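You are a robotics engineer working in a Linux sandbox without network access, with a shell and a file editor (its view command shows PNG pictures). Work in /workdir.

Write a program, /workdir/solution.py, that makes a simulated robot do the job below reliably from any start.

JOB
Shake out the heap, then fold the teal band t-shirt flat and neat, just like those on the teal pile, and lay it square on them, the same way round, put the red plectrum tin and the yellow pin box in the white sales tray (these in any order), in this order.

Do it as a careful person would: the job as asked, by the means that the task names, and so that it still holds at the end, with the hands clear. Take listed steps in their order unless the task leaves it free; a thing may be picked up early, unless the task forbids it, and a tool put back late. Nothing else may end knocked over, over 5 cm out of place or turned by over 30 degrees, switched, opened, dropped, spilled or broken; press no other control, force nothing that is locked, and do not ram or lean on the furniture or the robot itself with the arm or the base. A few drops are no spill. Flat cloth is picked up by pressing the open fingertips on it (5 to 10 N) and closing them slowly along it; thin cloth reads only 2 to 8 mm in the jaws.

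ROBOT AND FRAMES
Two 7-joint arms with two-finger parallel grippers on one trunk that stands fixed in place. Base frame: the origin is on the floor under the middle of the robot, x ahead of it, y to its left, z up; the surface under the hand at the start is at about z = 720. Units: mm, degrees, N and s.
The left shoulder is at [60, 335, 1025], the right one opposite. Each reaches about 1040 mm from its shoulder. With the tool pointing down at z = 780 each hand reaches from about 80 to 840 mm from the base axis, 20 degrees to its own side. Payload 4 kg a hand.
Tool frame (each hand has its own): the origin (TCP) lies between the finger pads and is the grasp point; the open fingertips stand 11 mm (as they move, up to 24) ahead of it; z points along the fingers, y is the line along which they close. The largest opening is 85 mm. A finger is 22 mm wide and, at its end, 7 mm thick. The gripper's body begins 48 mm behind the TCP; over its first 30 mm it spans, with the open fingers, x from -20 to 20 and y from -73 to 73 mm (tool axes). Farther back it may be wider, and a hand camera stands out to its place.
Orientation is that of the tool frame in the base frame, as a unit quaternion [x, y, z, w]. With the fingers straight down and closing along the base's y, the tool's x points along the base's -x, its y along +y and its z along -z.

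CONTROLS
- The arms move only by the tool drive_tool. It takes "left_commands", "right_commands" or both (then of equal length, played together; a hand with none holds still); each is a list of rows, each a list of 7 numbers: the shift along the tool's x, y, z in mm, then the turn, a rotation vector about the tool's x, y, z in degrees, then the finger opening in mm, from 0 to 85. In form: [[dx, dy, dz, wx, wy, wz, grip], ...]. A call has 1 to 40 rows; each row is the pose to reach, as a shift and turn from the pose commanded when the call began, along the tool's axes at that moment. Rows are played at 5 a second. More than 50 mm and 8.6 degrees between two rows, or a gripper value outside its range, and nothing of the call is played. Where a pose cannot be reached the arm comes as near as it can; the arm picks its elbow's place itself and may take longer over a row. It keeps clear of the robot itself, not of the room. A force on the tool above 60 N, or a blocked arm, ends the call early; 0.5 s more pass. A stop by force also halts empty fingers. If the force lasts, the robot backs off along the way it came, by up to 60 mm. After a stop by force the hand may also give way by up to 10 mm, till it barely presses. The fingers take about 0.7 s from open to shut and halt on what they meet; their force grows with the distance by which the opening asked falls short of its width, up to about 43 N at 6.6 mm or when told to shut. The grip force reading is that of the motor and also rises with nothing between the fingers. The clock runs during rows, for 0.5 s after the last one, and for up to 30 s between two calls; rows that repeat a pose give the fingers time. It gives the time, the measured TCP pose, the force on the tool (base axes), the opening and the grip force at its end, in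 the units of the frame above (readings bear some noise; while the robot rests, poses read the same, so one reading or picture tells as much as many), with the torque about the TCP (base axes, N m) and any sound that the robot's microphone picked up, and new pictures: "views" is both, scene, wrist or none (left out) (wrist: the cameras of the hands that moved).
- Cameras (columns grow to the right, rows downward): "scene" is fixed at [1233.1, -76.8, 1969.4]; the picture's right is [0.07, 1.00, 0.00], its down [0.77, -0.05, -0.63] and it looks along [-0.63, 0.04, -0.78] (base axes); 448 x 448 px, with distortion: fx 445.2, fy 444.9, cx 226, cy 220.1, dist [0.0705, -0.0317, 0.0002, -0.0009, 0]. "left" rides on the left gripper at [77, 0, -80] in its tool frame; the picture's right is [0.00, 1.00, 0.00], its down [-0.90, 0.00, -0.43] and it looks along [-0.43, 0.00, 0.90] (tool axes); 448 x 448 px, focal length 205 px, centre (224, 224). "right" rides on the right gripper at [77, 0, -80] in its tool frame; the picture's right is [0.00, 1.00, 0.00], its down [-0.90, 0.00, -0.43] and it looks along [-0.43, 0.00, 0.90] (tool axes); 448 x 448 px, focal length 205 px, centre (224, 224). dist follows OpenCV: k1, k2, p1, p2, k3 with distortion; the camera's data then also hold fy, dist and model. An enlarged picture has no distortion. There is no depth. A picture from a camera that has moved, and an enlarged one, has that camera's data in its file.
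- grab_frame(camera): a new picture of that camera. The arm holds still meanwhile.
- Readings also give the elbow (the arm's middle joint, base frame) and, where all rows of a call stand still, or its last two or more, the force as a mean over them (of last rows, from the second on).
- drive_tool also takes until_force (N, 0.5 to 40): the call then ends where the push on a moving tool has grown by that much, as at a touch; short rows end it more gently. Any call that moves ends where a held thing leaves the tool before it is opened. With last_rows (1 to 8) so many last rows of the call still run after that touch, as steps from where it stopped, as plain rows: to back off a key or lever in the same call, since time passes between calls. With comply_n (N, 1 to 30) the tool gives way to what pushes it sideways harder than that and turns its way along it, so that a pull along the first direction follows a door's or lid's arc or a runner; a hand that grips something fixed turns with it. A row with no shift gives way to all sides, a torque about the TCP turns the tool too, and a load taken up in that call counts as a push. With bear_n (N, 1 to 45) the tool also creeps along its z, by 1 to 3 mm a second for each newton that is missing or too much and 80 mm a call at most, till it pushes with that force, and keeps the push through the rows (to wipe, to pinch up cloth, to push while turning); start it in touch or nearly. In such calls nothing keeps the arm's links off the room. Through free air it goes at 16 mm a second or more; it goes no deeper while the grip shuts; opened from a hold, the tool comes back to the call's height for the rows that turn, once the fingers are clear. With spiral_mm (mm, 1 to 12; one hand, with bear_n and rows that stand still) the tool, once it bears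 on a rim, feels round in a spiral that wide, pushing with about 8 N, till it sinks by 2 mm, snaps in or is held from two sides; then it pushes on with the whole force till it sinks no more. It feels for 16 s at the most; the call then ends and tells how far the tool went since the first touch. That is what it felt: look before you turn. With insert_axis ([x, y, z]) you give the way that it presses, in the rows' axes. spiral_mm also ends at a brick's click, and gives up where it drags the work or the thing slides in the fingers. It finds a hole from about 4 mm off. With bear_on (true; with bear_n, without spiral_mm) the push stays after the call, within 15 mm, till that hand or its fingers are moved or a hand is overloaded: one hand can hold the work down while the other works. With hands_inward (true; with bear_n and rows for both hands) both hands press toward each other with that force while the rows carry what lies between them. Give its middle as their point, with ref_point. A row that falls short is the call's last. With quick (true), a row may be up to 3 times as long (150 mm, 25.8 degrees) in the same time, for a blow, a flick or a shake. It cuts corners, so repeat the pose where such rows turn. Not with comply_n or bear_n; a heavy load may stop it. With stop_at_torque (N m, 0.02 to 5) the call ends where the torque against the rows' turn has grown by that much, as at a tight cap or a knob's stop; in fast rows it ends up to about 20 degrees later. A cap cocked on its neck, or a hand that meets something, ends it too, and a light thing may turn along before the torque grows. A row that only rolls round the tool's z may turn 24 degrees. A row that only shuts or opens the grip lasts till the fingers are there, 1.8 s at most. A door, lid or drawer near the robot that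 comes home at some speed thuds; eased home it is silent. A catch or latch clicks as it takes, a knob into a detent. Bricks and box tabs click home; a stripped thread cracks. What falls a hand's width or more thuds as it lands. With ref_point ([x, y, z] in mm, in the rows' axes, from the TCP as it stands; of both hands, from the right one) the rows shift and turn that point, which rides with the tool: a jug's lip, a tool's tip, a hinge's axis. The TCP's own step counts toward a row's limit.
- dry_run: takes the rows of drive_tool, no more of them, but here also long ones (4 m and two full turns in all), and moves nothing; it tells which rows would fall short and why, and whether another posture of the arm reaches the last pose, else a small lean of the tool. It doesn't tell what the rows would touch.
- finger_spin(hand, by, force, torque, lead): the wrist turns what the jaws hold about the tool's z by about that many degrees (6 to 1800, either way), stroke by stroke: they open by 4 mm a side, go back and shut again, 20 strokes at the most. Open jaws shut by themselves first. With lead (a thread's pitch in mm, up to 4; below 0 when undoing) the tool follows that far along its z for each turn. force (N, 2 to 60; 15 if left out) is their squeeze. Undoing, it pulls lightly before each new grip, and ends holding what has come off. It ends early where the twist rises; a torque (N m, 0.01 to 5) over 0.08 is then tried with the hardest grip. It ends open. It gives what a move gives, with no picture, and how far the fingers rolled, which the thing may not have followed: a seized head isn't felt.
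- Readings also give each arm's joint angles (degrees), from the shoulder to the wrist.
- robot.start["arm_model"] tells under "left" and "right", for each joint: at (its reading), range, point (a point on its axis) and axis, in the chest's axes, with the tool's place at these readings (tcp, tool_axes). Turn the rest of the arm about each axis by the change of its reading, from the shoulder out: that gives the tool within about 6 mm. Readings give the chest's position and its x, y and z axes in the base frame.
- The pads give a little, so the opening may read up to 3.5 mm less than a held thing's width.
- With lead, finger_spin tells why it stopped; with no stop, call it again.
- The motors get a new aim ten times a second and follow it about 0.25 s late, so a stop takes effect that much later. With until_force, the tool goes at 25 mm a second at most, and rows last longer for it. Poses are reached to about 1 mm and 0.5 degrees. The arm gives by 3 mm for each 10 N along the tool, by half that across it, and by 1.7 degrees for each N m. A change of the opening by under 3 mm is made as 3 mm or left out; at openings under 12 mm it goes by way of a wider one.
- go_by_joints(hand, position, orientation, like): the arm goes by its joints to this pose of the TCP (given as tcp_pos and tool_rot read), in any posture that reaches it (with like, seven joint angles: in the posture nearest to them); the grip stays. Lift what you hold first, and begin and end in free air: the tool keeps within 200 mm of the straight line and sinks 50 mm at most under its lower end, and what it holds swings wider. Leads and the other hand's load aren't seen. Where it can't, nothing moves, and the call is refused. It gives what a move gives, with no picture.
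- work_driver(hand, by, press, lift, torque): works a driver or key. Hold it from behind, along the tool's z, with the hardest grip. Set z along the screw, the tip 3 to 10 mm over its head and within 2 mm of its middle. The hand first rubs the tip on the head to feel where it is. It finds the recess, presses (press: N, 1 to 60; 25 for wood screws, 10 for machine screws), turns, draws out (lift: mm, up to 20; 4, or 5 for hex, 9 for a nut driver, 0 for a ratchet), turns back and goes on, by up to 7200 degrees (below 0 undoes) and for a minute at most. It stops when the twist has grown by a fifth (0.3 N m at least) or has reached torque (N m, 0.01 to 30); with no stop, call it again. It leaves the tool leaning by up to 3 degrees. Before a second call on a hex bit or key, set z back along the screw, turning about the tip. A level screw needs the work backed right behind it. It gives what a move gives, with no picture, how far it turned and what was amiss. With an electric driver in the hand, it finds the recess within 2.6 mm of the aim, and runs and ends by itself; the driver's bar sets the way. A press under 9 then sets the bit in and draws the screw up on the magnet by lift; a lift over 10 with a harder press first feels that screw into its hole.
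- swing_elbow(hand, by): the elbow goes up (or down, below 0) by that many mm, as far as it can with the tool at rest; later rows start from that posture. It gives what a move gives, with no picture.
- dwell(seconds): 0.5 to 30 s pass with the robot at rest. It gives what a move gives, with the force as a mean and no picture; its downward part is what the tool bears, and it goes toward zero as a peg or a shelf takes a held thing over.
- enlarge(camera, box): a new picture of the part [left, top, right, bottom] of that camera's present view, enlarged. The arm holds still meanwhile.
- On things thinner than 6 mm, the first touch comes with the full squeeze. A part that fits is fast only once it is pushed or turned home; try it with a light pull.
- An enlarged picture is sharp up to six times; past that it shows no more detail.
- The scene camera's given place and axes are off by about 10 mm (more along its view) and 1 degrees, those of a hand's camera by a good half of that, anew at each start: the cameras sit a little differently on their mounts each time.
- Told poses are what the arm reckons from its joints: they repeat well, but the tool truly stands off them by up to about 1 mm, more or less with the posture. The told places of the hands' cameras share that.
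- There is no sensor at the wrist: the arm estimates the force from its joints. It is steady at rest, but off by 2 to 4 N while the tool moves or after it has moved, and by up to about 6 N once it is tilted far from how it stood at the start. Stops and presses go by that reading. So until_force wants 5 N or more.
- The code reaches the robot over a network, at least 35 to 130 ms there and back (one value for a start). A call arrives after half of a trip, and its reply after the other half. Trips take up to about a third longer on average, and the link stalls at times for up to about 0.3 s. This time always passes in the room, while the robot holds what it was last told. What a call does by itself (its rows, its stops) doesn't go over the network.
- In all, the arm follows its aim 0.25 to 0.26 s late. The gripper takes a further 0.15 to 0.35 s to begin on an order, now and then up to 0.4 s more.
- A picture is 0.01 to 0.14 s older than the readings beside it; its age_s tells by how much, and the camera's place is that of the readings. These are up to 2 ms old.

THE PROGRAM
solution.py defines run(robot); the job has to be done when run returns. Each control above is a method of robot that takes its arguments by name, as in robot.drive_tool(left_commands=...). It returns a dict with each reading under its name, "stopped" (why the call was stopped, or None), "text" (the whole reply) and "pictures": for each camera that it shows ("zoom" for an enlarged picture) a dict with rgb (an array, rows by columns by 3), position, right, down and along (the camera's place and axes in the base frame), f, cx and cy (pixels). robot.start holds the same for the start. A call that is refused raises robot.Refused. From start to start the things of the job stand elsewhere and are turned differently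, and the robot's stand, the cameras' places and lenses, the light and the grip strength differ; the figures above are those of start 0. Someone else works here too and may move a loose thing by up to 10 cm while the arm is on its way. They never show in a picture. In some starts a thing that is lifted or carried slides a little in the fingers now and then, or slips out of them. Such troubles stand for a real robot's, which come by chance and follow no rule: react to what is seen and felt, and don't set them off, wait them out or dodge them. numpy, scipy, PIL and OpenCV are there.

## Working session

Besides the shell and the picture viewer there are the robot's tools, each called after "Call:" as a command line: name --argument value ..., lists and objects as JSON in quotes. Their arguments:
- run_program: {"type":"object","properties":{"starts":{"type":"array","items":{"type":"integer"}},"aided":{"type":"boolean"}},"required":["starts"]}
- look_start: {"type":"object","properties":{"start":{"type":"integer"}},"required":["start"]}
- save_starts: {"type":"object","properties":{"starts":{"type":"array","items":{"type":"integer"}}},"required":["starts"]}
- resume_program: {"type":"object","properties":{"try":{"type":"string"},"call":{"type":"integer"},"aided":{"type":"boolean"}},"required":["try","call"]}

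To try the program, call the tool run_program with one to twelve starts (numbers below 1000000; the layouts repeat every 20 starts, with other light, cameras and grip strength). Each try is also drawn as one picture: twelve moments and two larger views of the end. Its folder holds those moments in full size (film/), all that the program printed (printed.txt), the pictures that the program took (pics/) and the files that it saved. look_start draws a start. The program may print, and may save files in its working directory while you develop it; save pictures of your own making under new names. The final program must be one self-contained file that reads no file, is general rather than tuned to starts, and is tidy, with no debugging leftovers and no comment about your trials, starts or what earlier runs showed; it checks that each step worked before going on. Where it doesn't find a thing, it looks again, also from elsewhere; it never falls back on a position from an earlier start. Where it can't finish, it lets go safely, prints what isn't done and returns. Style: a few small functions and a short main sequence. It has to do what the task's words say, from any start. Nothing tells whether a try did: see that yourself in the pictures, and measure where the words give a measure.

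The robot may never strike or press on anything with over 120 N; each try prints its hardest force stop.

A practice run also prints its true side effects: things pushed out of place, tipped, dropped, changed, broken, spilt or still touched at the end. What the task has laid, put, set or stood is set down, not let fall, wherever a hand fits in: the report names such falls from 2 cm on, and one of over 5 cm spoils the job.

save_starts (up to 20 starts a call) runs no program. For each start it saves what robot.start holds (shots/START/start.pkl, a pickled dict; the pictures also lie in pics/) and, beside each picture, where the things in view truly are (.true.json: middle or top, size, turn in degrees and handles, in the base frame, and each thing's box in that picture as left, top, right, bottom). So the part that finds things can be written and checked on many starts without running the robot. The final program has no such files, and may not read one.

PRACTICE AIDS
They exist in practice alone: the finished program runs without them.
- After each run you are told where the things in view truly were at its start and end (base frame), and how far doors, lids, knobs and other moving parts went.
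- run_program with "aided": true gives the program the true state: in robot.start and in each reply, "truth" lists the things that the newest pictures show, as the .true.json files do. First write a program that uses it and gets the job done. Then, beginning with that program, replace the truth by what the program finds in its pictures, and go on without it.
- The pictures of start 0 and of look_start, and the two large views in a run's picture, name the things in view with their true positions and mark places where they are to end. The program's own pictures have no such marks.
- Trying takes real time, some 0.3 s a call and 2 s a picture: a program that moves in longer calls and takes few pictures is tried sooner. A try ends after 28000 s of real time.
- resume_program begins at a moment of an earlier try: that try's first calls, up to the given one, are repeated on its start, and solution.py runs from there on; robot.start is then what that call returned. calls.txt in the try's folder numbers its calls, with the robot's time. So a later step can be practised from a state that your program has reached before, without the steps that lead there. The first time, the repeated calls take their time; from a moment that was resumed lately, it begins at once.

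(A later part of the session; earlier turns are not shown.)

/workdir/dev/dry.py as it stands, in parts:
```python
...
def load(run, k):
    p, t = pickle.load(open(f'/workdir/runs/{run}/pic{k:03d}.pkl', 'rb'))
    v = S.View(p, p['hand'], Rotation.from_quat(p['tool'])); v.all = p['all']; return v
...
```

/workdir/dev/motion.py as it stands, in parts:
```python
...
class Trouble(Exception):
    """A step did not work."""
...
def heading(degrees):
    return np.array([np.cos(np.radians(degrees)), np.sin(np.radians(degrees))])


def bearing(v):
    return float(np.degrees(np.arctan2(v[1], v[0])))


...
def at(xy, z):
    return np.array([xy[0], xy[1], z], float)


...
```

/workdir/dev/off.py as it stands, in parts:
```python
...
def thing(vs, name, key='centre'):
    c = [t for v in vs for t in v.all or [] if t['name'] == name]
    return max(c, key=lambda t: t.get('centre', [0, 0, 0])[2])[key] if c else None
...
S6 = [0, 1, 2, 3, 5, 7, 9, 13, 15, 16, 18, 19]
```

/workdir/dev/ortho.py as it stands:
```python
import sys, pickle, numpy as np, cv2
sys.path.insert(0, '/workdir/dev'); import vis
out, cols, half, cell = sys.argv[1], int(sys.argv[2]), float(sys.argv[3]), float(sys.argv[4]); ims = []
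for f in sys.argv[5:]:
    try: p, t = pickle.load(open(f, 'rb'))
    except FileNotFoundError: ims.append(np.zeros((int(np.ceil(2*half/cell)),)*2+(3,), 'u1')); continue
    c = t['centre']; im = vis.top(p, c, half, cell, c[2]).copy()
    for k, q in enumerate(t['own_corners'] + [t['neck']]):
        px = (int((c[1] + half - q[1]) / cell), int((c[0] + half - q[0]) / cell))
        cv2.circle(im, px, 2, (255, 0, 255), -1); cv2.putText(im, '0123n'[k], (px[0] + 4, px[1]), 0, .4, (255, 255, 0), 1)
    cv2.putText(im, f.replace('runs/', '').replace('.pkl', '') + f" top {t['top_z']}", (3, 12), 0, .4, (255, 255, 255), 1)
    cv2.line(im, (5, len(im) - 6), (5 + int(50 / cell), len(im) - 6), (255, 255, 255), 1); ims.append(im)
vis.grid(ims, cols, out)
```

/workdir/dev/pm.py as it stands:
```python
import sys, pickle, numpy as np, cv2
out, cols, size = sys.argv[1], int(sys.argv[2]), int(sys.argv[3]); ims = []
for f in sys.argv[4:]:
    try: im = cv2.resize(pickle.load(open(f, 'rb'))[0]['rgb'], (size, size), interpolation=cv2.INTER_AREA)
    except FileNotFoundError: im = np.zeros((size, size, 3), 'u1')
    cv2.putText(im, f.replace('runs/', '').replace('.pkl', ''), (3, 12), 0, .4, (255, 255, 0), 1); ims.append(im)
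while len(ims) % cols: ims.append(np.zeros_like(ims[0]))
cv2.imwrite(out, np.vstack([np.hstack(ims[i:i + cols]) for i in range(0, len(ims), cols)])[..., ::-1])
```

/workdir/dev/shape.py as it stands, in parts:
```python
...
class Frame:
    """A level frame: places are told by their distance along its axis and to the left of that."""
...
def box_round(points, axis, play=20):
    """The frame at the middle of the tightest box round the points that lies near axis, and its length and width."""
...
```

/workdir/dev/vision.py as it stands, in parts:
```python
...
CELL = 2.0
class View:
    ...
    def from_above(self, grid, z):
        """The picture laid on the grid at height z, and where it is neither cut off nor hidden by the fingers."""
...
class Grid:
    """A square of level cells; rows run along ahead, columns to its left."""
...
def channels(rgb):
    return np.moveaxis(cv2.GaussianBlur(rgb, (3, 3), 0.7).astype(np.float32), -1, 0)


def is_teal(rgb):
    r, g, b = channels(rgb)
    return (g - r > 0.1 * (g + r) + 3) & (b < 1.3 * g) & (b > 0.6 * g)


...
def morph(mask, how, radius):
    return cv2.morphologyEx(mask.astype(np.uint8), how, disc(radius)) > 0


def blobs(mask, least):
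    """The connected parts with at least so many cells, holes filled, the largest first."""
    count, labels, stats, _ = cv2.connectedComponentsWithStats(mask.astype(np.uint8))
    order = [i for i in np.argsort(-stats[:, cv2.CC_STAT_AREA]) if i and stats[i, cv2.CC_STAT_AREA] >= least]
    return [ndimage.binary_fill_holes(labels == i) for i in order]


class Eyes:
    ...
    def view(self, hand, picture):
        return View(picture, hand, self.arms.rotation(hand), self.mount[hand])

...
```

View /workdir/v/b.png

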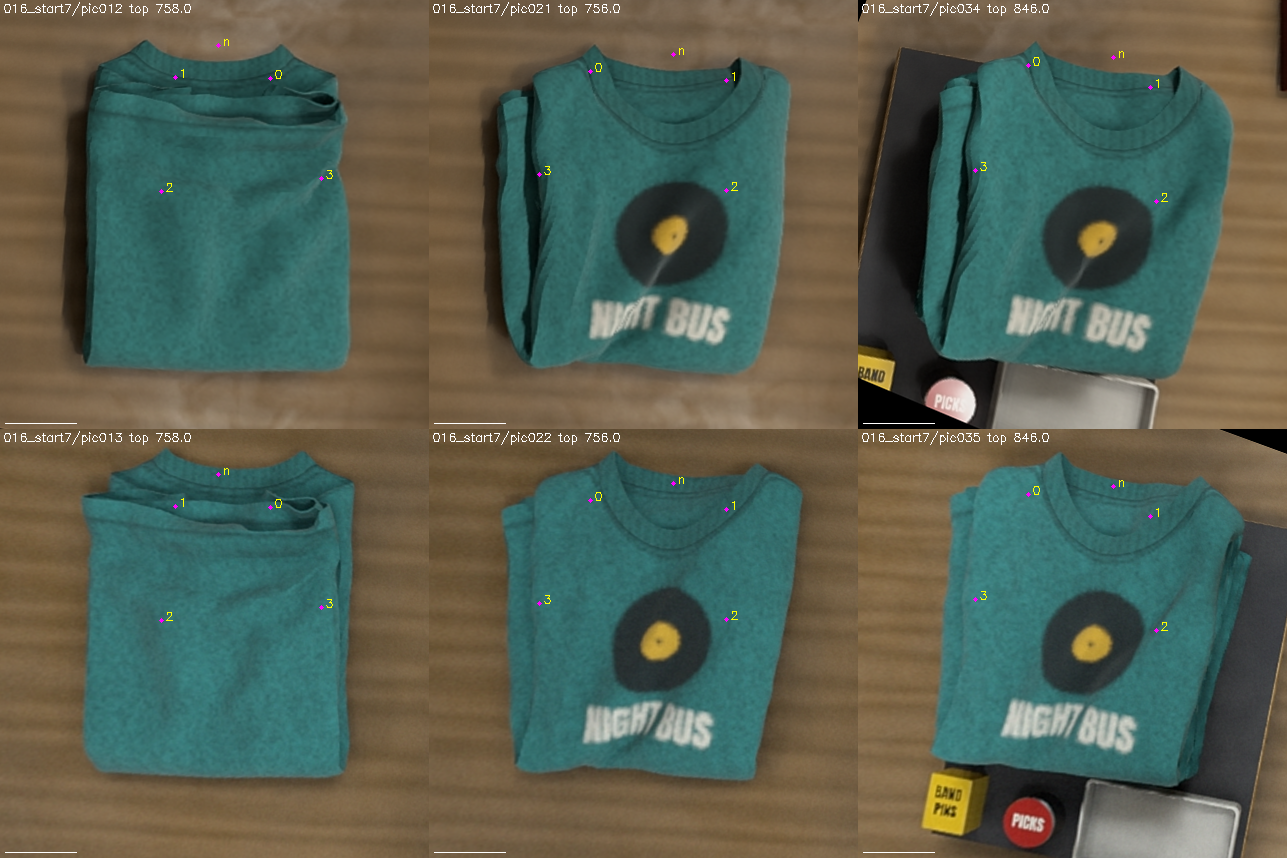

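```bash
cd /workdir; grep -o '^#[0-9]* t=[0-9.]* real=[0-9]*' runs/008_start7/log.txt | awk 'NR%6==1' | tr '\n' ';'; echo; grep -o '^#[0-9]* t=[0-9.]* real=[0-9]*' runs/016_start7/log.txt | awk 'NR%4==1' | tr '\n' ';'; echo; cat dev/dry.py dev/off.py; python3 - <<'E'
import json,numpy as np
for n in range(20):
    th=[]
    for c in ['scene','left','right']: th+=json.load(open(f'/workdir/shots/{n}/pics/000_{c}.true.json'))['things']
    g=lambda name:[t for t in th if t['name']==name]
    P=max(g('folded teal t-shirt'),key=lambda t:t['centre'][2]); B=g('black merch board')[0]; H=g('teal band t-shirt')[0]
    pl=sorted({tuple(t['centre'][:2]) for t in th if 'plug' in t['name']})
    a=np.radians(P['yaw']+90); ax=np.array([np.cos(a),np.sin(a)]); lf=np.array([-ax[1],ax[0]])
    gp=np.array(P['centre'][:2])+55*ax+62*lf
    print(n,'pile',P['centre'][:2],P['yaw']+90,'board',B['centre'][:2],B['yaw']+90,'heap',H['centre'][:2],'plug',pl[:1],'gripL',round(np.linalg.norm(gp-[60,335])))
E
```

```text
#1 t=2.8 real=5;#17 t=20.0 real=46;#25 t=39.6 real=304;#31 t=58.3 real=524;#38 t=73.1 real=677;#46 t=88.8 real=778;#54 t=107.1 real=924;#62 t=128.2 real=1057;#72 t=144.6 real=1147;#82 t=161.1 real=1232;#92 t=178.6 real=1338;#100 t=196.5 real=1471;
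#1 t=160.0 real=5;#7 t=167.9 real=51;#14 t=180.9 real=111;#19 t=191.2 real=192;#25 t=201.1 real=241;#32 t=219.3 real=567;
"""Runs the sequence on the kinematic stand-in with made-up outlines."""
import sys, os, pickle, numpy as np, cv2, traceback
sys.path[:0] = ['/workdir/dev', '/workdir']; os.chdir('/workdir/tmp')
import fake, solution as S
from scipy.spatial.transform import Rotation
def load(run, k):
    p, t = pickle.load(open(f'/workdir/runs/{run}/pic{k:03d}.pkl', 'rb'))
    v = S.View(p, p['hand'], Rotation.from_quat(p['tool'])); v.all = p['all']; return v
real_survey, real_outline = S.survey, S.Outline.__init__
for n in [int(a) for a in sys.argv[1:]] or [0, 1, 2, 3, 5, 7, 9, 13, 15, 16, 18, 19]:
    R = fake.Fake(n); V = {k: load(f'006_start{n}', k) for k in (7, 9, 17, 18, 19, 20)}
    th = V[7].all + V[9].all; R.st['truth'] = th
    heap, pile = (np.array(max((t for t in th if t['name'] == m), key=lambda t: t['centre'][2])['centre'][:2]) for m in ('teal band t-shirt', 'folded teal t-shirt'))
    state = dict(k=0)
    def survey(arms, eyes, start):
        S.feel_table = lambda *a: 720.; S.mount_errors = lambda *a: eyes.mount; S.shared_marks = lambda *a: ()
        ne, to = S.near_edge, S.things_on_table
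        S.near_edge = lambda v, h, p, t: ne([V[17], V[19]], h, p, t); S.things_on_table = lambda v, *a: to([V[k] for k in (17, 18, 19, 20)], *a)
        try: return real_survey(arms, eyes, start)
        finally: S.near_edge, S.things_on_table = ne, to
    S.survey = survey
    jobs = []; J0 = getattr(S, 'J0', S.Job.__init__); S.J0 = J0
    def init(s, *a): J0(s, *a); jobs.append(s)
    S.Job.__init__ = init
    def outline(s, views, bench, middle, height=3):
        job = jobs[-1]; k = state['k']; state['k'] += 1; s.grid = S.Grid(middle, 480, bench.ahead); F = S.Frame(job.work.spot(420, 0), job.work.axis)
        circle = lambda c, r: np.array([c + r * S.heading(a) for a in range(0, 360, 20)])
        rect = lambda a0, a1, w: F.spot(np.array([a0, a1, a1, a0]), np.array([w, w, -w, -w]))
        caller = [f.name for f in traceback.extract_stack()]
        if 'take_heap' in caller: poly = circle(heap, 90)
        elif 'string_out' in caller: poly = circle(middle, 100)
        elif 'fold_in_half' in caller: poly = rect(-420, 10, 94)
        elif 'stack' in caller: poly = rect(-220, 10, 94)
        else: poly = F.spot(*S.SHIRT.T)
        m = np.zeros(s.grid.points.shape[:2], 'u1'); cv2.fillPoly(m, [s.grid.cells(poly)[:, ::-1].round().astype('i4')], 1)
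        s.mask = m > 0; s.points = s.grid.points[s.mask]; s.print_shows = False
        s.inside = 2 * (S.ndimage.distance_transform_edt(s.mask) - S.ndimage.distance_transform_edt(~s.mask))
    S.Outline.__init__ = outline
    try:
        S.run(R); j = jobs[-1]; print(n, 'done t', round(R.t), 'work', j.work.origin.round(), 'depth', j.bench.depth(j.work.origin).round())
    except Exception as e: print(n, traceback.format_exc(limit=-3))
import pickle, json, glob, sys
exec(open('/workdir/dev/motion.py').read()+open('/workdir/dev/vision.py').read())
def load(run, k):
    p, t = pickle.load(open(f'/workdir/runs/{run}/pic{k:03d}.pkl', 'rb'))
    v = View(p, p['hand'], Rotation.from_quat(p['tool']) if p['tool'] else None); v.all = p.get('all'); v.shirt = t
    return v
def thing(vs, name, key='centre'):
    c = [t for v in vs for t in v.all or [] if t['name'] == name]
    return max(c, key=lambda t: t.get('centre', [0, 0, 0])[2])[key] if c else None
def sheet(ims, cols, out):
    ims = list(ims)
    while len(ims) % cols: ims.append(np.zeros_like(ims[0]))
    cv2.imwrite(out, np.vstack([np.hstack(ims[i:i + cols]) for i in range(0, len(ims), cols)])[..., ::-1])
def up(im): return np.ascontiguousarray(im[::-1, ::-1])
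S6 = [0, 1, 2, 3, 5, 7, 9, 13, 15, 16, 18, 19]
0 pile [610.0, -447.0] 0.0 board [564.0, -446.0] 0.0 heap [496.0, 383.0] plug [(670.0, 247.0)] gripL 940
1 pile [804.0, -458.0] -10.0 board [759.0, -449.0] -11.0 heap [663.0, 411.0] plug [] gripL 1097
2 pile [751.0, -479.0] -9.0 board [707.0, -471.0] -10.0 heap [577.0, 356.0] plug [(770.0, 247.0)] gripL 1072
3 pile [651.0, -377.0] -10.0 board [607.0, -368.0] -10.0 heap [465.0, 482.0] plug [(670.0, 347.0)] gripL 931
4 pile [668.0, -359.0] -9.0 board [623.0, -351.0] -9.0 heap [520.0, 545.0] plug [(720.0, 397.0)] gripL 929Traceback (most recent call last):
  File "<stdin>", line 6, in <module>
ValueError: max() iterable argument is empty
```

```bash
cd /workdir; for s in 0 9 18; do grep -E '^(#[0-9]+ enlarge|likeness)' runs/008_start$s/log.txt | cut -c1-60 | sed -n '9,22p' | tr '\n' '|'; echo; done; rm -f v/b.png; python3 dev/ortho.py v/b.png 5 330 2.5 $(for s in 0 9 18 2; do ls runs/008_start$s/pic*.pkl | sed -n '12,13p;14p;16p;18p'; done)
```

```text
#18 enlarge left [[521.0, 320.0, 722.0], [497.0, 374.0, 721.|#24 enlarge right [[493.0, 7.0, 741.0], [483.0, 7.0, 744.0],|#33 enlarge left [[505.0, -24.0, 721.0], [613.0, 177.0, 722.|#42 enlarge left [[573.0, -162.0, 736.0], [589.0, 136.0, 731|#43 enlarge right [[573.0, -162.0, 736.0], [589.0, 136.0, 73|likeness 1.01 print False hem [579. -14.] -4|#50 enlarge left [[449.0, -190.0, 722.0], [431.0, 105.0, 722|#51 enlarge right [[449.0, -190.0, 722.0], [431.0, 105.0, 72|likeness 1.01 print False hem [436. -54.] 3|#55 enlarge scene [[447.0, -190.0, 722.0], [433.0, 84.0, 722|#57 enlarge scene [[447.0, -190.0, 722.0], [435.0, 15.0, 730|#60 enlarge left [[447.0, -190.0, 722.0], [432.0, -10.0, 737|#61 enlarge right [[447.0, -190.0, 722.0], [432.0, -10.0, 73|#65 enlarge scene [[448.0, -168.0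, 721.0], [432.0, -17.0, 73|
#18 enlarge left [[374.0, 46.0, 722.0], [369.0, 105.0, 721.0|#24 enlarge right [[387.0, -249.0, 757.0], [436.0, -245.0, 7|#33 enlarge left [[421.0, -294.0, 721.0], [474.0, -80.0, 722|#42 enlarge left [[565.0, -261.0, 722.0], [731.0, -85.0, 722|#43 enlarge right [[565.0, -261.0, 722.0], [731.0, -85.0, 72|likeness 0.86 print True hem [ 467. -349.] 11|#52 enlarge left [[434.0, -451.0, 722.0], [459.0, -145.0, 72|#53 enlarge right [[434.0, -451.0, 722.0], [459.0, -145.0, 7|likeness 1.01 print False hem [ 443. -298.] -4|#60 enlarge left [[345.0, -457.0, 722.0], [350.0, -155.0, 72|#61 enlarge right [[345.0, -457.0, 722.0], [350.0, -155.0, 7|likeness 1.02 print False hem [ 343. -302.] -2|#65 enlarge scene [[344.0, -456.0, 722.0], [383.0, -161.0, 7|#67 enlarge scene [[344.0, -457.0, 722.0], [377.0, -247.0, 7|
#18 enlarge left [[326.0, 571.0, 722.0], [325.0, 629.0, 721.|#24 enlarge right [[380.0, 188.0, 734.0], [417.0, 222.0, 722|#33 enlarge left [[341.0, 190.0, 722.0], [418.0, 410.0, 722.|#42 enlarge left [[593.0, 163.0, 728.0], [750.0, 366.0, 722.|#43 enlarge right [[593.0, 163.0, 728.0], [750.0, 366.0, 722|likeness 0.84 print True hem [474.  76.] 13|#52 enlarge left [[428.0, -5.0, 722.0], [451.0, 304.0, 722.0|#53 enlarge right [[428.0, -5.0, 722.0], [451.0, 304.0, 722.|likeness 1.02 print False hem [439. 156.] -5|#60 enlarge left [[366.0, -28.0, 722.0], [352.0, 288.0, 722.|#61 enlarge right [[366.0, -28.0, 722.0], [352.0, 288.0, 722|likeness 1.02 print False hem [359. 128.] 3|#65 enlarge scene [[363.0, -25.0, 722.0], [359.0, 278.0, 728|#67 enlarge scene [[363.0, -25.0, 722.0], [357.0, 173.0, 732|
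```

View /workdir/v/b.png

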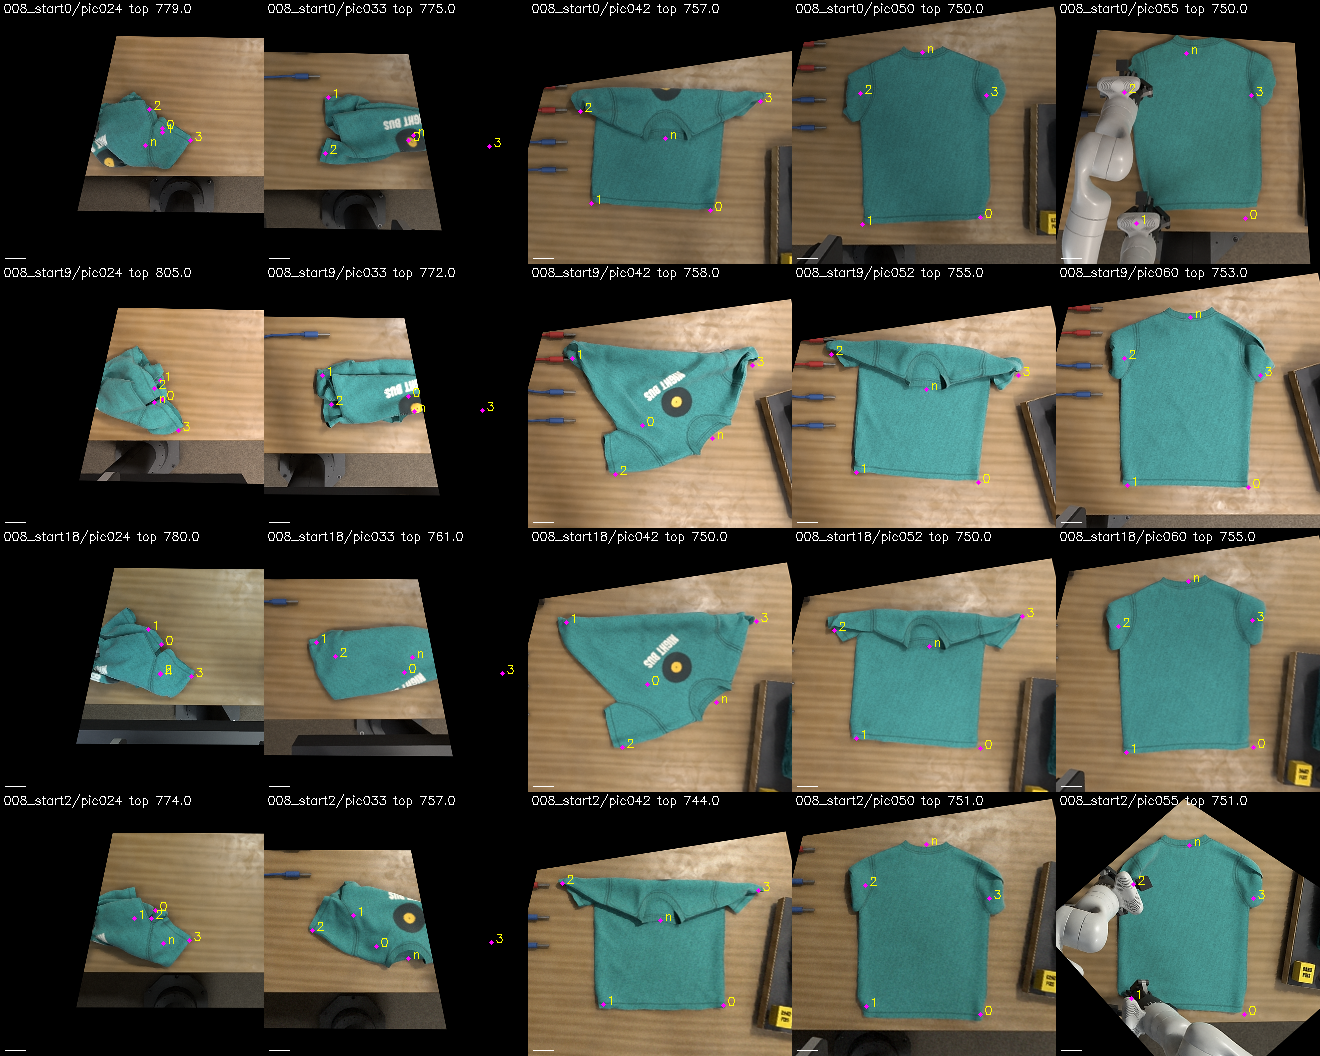

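```bash
cd /workdir; ls runs/006_start0; rm -f v/b.png; python3 dev/pm.py v/b.png 6 224 $(for s in 0 1 2 3 5 7 9 13 15 16 18 19; do echo runs/006_start$s/pic009.pkl; done) $(for s in 0 1 2 3 5 7 9 13 15 16 18 19; do echo runs/006_start$s/pic020.pkl; done)
```

```text
calls.txt
film
film.png
log.txt
pic002.pkl
pic003.pkl
pic004.pkl
pic005.pkl
pic007.pkl
pic008.pkl
pic009.pkl
pic010.pkl
pic012.pkl
pic013.pkl
pic014.pkl
pic015.pkl
pic017.pkl
pic018.pkl
pic019.pkl
pic020.pkl
pics
printed.txt
solution.py
```

View /workdir/v/b.png

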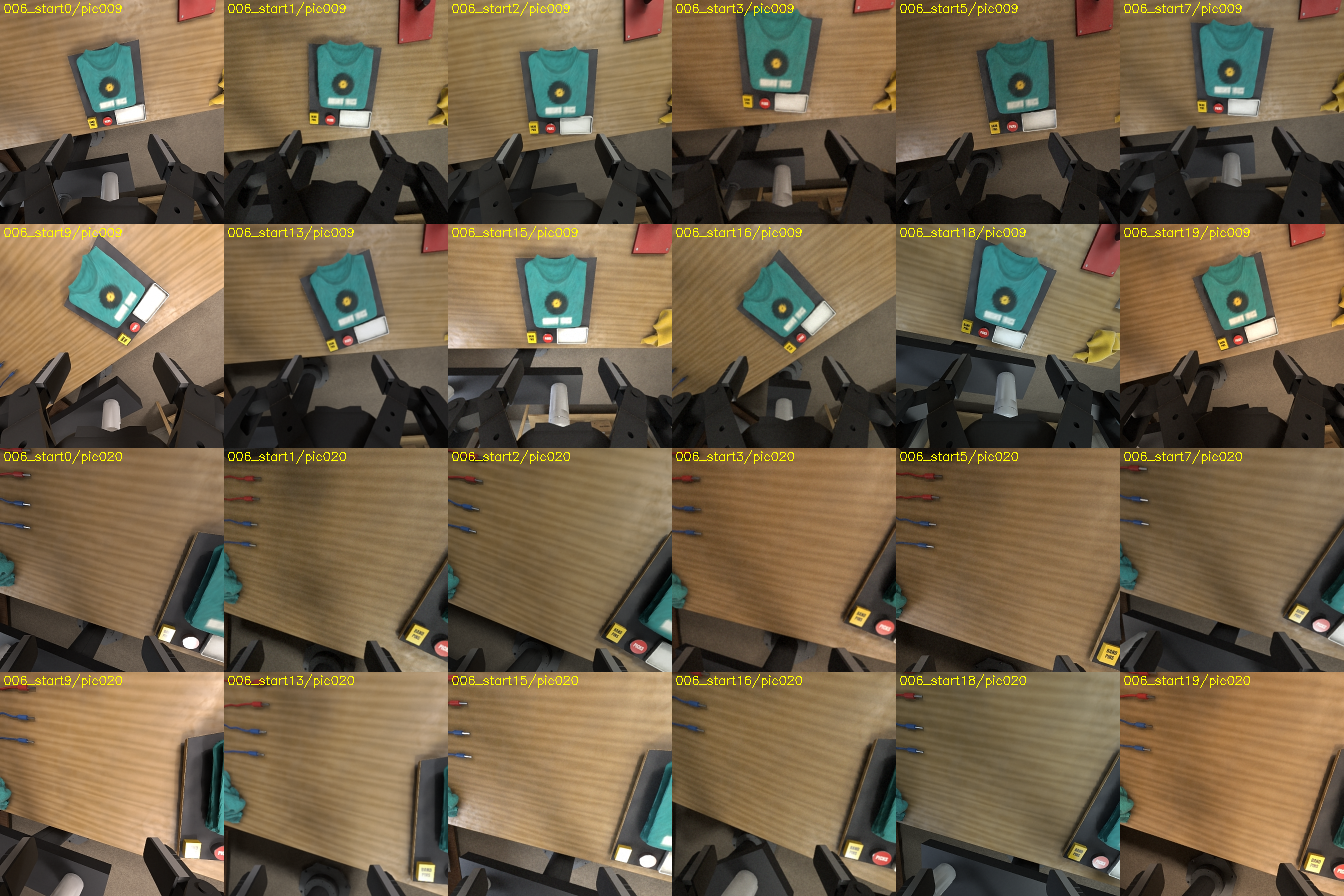

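```bash
cd /workdir; cat > dev/things.py <<'E'


# ---------------------------------------------------------------- the pile, its board and the small things

TIN, BOX, TRAY = "red plectrum tin", "yellow pin box", "white sales tray"
SIZES = {TIN: (42, 42, 20), BOX: (46, 34, 22), TRAY: (130, 75, 16)}
BOARD_HEIGHT, TRAY_WALL = 28.0, 3.5


def colour_of(name, rgb):
    r, g, b = channels(rgb)
    if name == TIN:
        return (r > 1.3 * g + 10) & (r - g > 3 * (g - b))
    if name == BOX:
        return (g > 0.66 * r) & (g < 1.2 * r) & (g - b > 2 * (r - g) + 0.22 * g + 25) & (g > 1.15 * np.median(g))
    return (b > 0.62 * r) & (r > 0.8 * g) & (b > 0.58 * np.percentile(b, 99.5))


def shape_of(grid, blob):
    """The frame along the longer side of the blob's tightest box, and that box's sides."""
    middle, sides, turn = cv2.minAreaRect(grid.points[blob].astype(np.float32))
    return Frame(middle, heading(turn + 90 * (sides[1] > sides[0]))), np.sort(sides)[::-1] + grid.cell / 2


def spot_thing(name, view, near, floor):
    """The frame of the thing of that colour and size that is nearest to near, or None."""
    grid, size, found = Grid(near, 260, cell=1), np.array(SIZES[name][:2]), []
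    rgb, shown = view.from_above(grid, floor + SIZES[name][2])
    mask = morph(morph(colour_of(name, rgb) & shown, cv2.MORPH_CLOSE, 3), cv2.MORPH_OPEN, 2)
    for blob in blobs(mask, 0.35 * size.prod()):
        frame, sides = shape_of(grid, blob)
        if (np.abs(sides - size - 2) < 4 + 0.1 * size).all() and shown[morph(blob, cv2.MORPH_DILATE, 3)].all():
            found.append(frame)
    return min(found, key=lambda frame: np.linalg.norm(frame.origin - near), default=None)


def teal_top(view, near, z, ahead):
    """The frame and size of the teal top at height z that is nearest to near, and its points."""
    grid = Grid(near, 300)
    rgb, shown = view.from_above(grid, z)
    parts = blobs(morph(is_teal(rgb) & shown, cv2.MORPH_CLOSE, 2), 15000 / CELL ** 2)
    if not parts:
        raise Trouble("the pile is not in sight")
    points = min((grid.points[part] for part in parts), key=lambda p: np.linalg.norm(p.mean(axis=0) - near))
    return *box_round(points, ahead, 44), points
E
cat > dev/t7.py <<'E'
exec(open('/workdir/dev/off.py').read()); exec(open('/workdir/dev/shape.py').read()); exec(open('/workdir/dev/things.py').read())
ims=[]
for s in S6:
    for k in (9,10,14,15):
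        v=load(f'006_start{s}',k); 
        if v.hand!='right': continue
        P=np.array(thing([v],'folded teal t-shirt')[:2]); yaw=thing([v],'folded teal t-shirt','yaw')+90
        out=f'{s} {k} cam {(v.origin-at(P,720)).round()}'
        for name in (TIN,BOX,TRAY):
            c=thing([v],name); f=spot_thing(name,v,P-120*heading(yaw),748)
            out+=f' | {name[:3]} '+('None' if f is None else 'notruth' if c is None else f'{(f.origin-c[:2]).round()} {round((bearing(f.axis)-thing([v],name,"yaw")+45)%90-45)}')
        f,size,_=teal_top(v,P,810,heading(-45 if s==16 else 0)); print(out,'pile',(f.origin-P).round(),size.round(),round(bearing(f.axis)-yaw,1))
E
python3 dev/t7.py
```

```text
0 9 cam [ 22. -12. 459.] | red [-3.  6.] -45 | yel [-2.  6.] 0 | whi [-3. -1.] -1 pile [-8.  6.] [208. 176.] 0.0
0 10 cam [ 22. -12. 459.] | red [-5.  7.] -27 | yel None | whi [-4.  1.] 0 pile [-7.  5.] [208. 175.] 1.0
0 14 cam [-28. -59. 439.] | red [3. 7.] -27 | yel None | whi [4. 6.] 0 pile [-3.  5.] [206. 178.] 0.0
0 15 cam [-27. -59. 439.] | red [4. 6.] 0 | yel None | whi [4. 6.] 0 pile [-3.  4.] [206. 176.] 0.0
1 9 cam [-20.  28. 440.] | red [ 3. -5.] 11 | yel None | whi None pile [-9. -0.] [202. 173.] 0.5
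1 10 cam [-20.  28. 440.] | red [ 2. -5.] -16 | yel None | whi None pile [-9. -0.] [203. 172.] 0.5
1 14 cam [-86. -18. 419.] | red [2. 2.] 38 | yel [ 1. -1.] 1 | whi [-1.  5.] 0 pile [-12.   6.] [201. 171.] 0.5
1 15 cam [-86. -18. 419.] | red [1. 3.] -34 | yel [ 1. -0.] 0 | whi [-1.  5.] 1 pile [-12.   5.] [201. 170.] 0.5
2 9 cam [ 16.  -4. 420.] | red [-6.  4.] -14 | yel None | whi None pile [-9.  4.] [206. 175.] 0.0
2 10 cam [ 16.  -4. 420.] | red [-6.  4.] -35 | yel None | whi None pile [-9.  4.] [205. 174.] 0.0
2 14 cam [-72. -38. 439.] | red [3. 5.] -17 | yel [5. 3.] 0 | whi [5. 5.] 0 pile [-5.  5.] [207. 176.] 0.0
2 15 cam [-72. -38. 439.] | red [3. 5.] 10 | yel [5. 4.] 0 | whi [5. 5.] 0 pile [-4.  5.] [206. 175.] 0.0
3 9 cam [-24. -17. 440.] | red [5. 1.] -1 | yel None | whi None pile [0. 0.] [211. 178.] 1.0
3 10 cam [-24. -17. 440.] | red [4. 1.] 10 | yel None | whi None pile [1. 0.] [211. 178.] 1.0
3 14 cam [-89. -68. 439.] | red [-3. -5.] 37 | yel None | whi [-3. -8.] 0 pile [-10.  -6.] [211. 179.] 0.5
3 15 cam [-89. -68. 439.] | red [-3. -5.] 10 | yel None | whi [-3. -8.] 0 pile [-9. -7.] [210. 178.] 0.5
5 9 cam [-31.  38. 419.] | red [-1. -5.] 3 | yel None | whi None pile [-7. -1.] [206. 178.] 2.0
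5 10 cam [-31.  38. 419.] | red [-1. -4.] 3 | yel None | whi None pile [-7. -1.] [207. 177.] 1.0
5 14 cam [-100.   -3.  399.] | red [-2.  2.] 3 | yel None | whi None pile [-12.   3.] [206. 174.] 0.5
5 15 cam [-100.   -3.  399.] | red [-2.  2.] 3 | yel None | whi None pile [-12.   3.] [207. 174.] 0.5
7 9 cam [  4. -11. 440.] | red [11. -8.] 11 | yel [ 12. -10.] 0 | whi None pile [ 4. -6.] [207. 176.] 0.5
7 10 cam [  4. -11. 440.] | red [10. -8.] -34 | yel [12. -9.] 1 | whi [  5. -11.] -1 pile [ 4. -6.] [207. 175.] 0.0
7 14 cam [-62. -60. 440.] | red [-5. -9.] 11 | yel [ -4. -12.] -1 | whi [ -7. -13.] 1 pile [-13.  -8.] [206. 175.] 0.0
7 15 cam [-62. -60. 440.] | red [-5. -9.] -34 | yel [ -4. -11.] 0 | whi [ -7. -15.] 1 pile [-13.  -9.] [206. 174.] 0.0
9 9 cam [-16. -17. 459.] | red [ 6. -7.] -16 | yel [ 6. -7.] 0 | whi None pile [ 3. -8.] [212. 180.] 0.5
9 10 cam [-15. -17. 459.] | red [ 5. -7.] 11 | yel [ 6. -7.] 1 | whi None pile [ 3. -9.] [212. 179.] 1.5
9 14 cam [-96. -23. 460.] | red [-10.  -8.] -16 | yel [-9. -9.] 1 | whi None pile [-15. -10.] [212. 180.] 0.5
9 15 cam [-96. -23. 460.] | red [-10.  -8.] -16 | yel [-9. -9.] 0 | whi None pile [-15. -10.] [212. 179.] 0.5
13 9 cam [-42.  32. 439.] | red [ 2. -2.] -15 | yel [ 4. -3.] 1 | whi [1. 1.] 0 pile [-10.  -1.] [203. 173.] 1.5
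13 10 cam [-42.  32. 439.] | red [ 2. -2.] -15 | yel [ 3. -4.] 0 | whi None pile [-10.  -1.] [202. 173.] 1.5
13 14 cam [-106.  -17.  420.] | red [4. 2.] -15 | yel [ 4. -0.] -1 | whi None pile [-13.   1.] [204. 172.] 1.0
13 15 cam [-106.  -17.  420.] | red [3. 2.] -15 | yel [ 4. -0.] 0 | whi None pile [-13.   1.] [204. 171.] 0.5
15 9 cam [ 19.  -8. 440.] | red [2. 1.] -1 | yel [ 1. -1.] -1 | whi [ 1. -3.] 1 pile [-4.  3.] [208. 178.] -1.0
15 10 cam [ 19.  -8. 440.] | red [0. 0.] -1 | yel [ 0. -0.] -1 | whi None pile [-3.  2.] [208. 177.] 1.0
15 14 cam [-40. -66. 440.] | red [ 1. -1.] -28 | yel [ 2. -4.] 1 | whi None pile [-5. -0.] [209. 177.] 0.5
15 15 cam [-40. -66. 440.] | red [ 1. -2.] -28 | yel [ 2. -3.] -1 | whi [ 4. -2.] 0 pile [-5. -0.] [209. 177.] 0.5
16 9 cam [-20. -26. 460.] | red [-1.  1.] -9 | yel None | whi [ 0. -0.] 0 pile [-5.  4.] [208. 177.] 1.0
16 10 cam [-20. -26. 459.] | red [-1.  1.] -9 | yel [-1. -1.] 0 | whi [ 0. -0.] 0 pile [-5.  4.] [207. 175.] 1.0
16 14 cam [-83.  26. 459.] | red [0. 1.] 36 | yel [-0. -1.] 0 | whi [0. 1.] 0 pile [-7.  7.] [208. 177.] 0.5
16 15 cam [-83.  26. 459.] | red [1. 2.] 36 | yel [-0. -1.] 0 | whi [0. 1.] 0 pile [-7.  6.] [207. 175.] 1.0
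18 9 cam [ 12.   1. 420.] | red [ 2. -0.] 6 | yel [ 4. -1.] -1 | whi [ 2. -0.] -1 pile [-4. -1.] [207. 177.] 1.0
18 10 cam [ 12.   1. 420.] | red [ 2. -0.] -39 | yel [ 4. -1.] -1 | whi [2. 1.] -1 pile [-4. -1.] [207. 175.] 0.5
18 14 cam [-35. -67. 439.] | red [ 0. -1.] -34 | yel [ 3. -3.] 0 | whi [ 1. -0.] -1 pile [-7. -3.] [208. 177.] -0.0
18 15 cam [-35. -67. 439.] | red [ 1. -1.] 6 | yel [ 3. -2.] -1 | whi [ 1. -0.] -1 pile [-7. -3.] [207. 176.] -0.5
19 9 cam [-31.  18. 459.] | red [ 6. -8.] 30 | yel None | whi [ 2. -9.] 0 pile [-1. -7.] [207. 175.] 1.0
19 10 cam [-31.  18. 459.] | red [ 5. -8.] -4 | yel None | whi [ 2. -9.] 0 pile [-1. -7.] [206. 175.] 1.0
19 14 cam [-101.  -18.  420.] | red [-6. -6.] -4 | yel None | whi None pile [-17.  -6.] [204. 172.] 0.5
19 15 cam [-101.  -18.  420.] | red [-6. -7.] -31 | yel [-6. -8.] -1 | whi None pile [-17.  -6.] [204. 171.] 1.0
```

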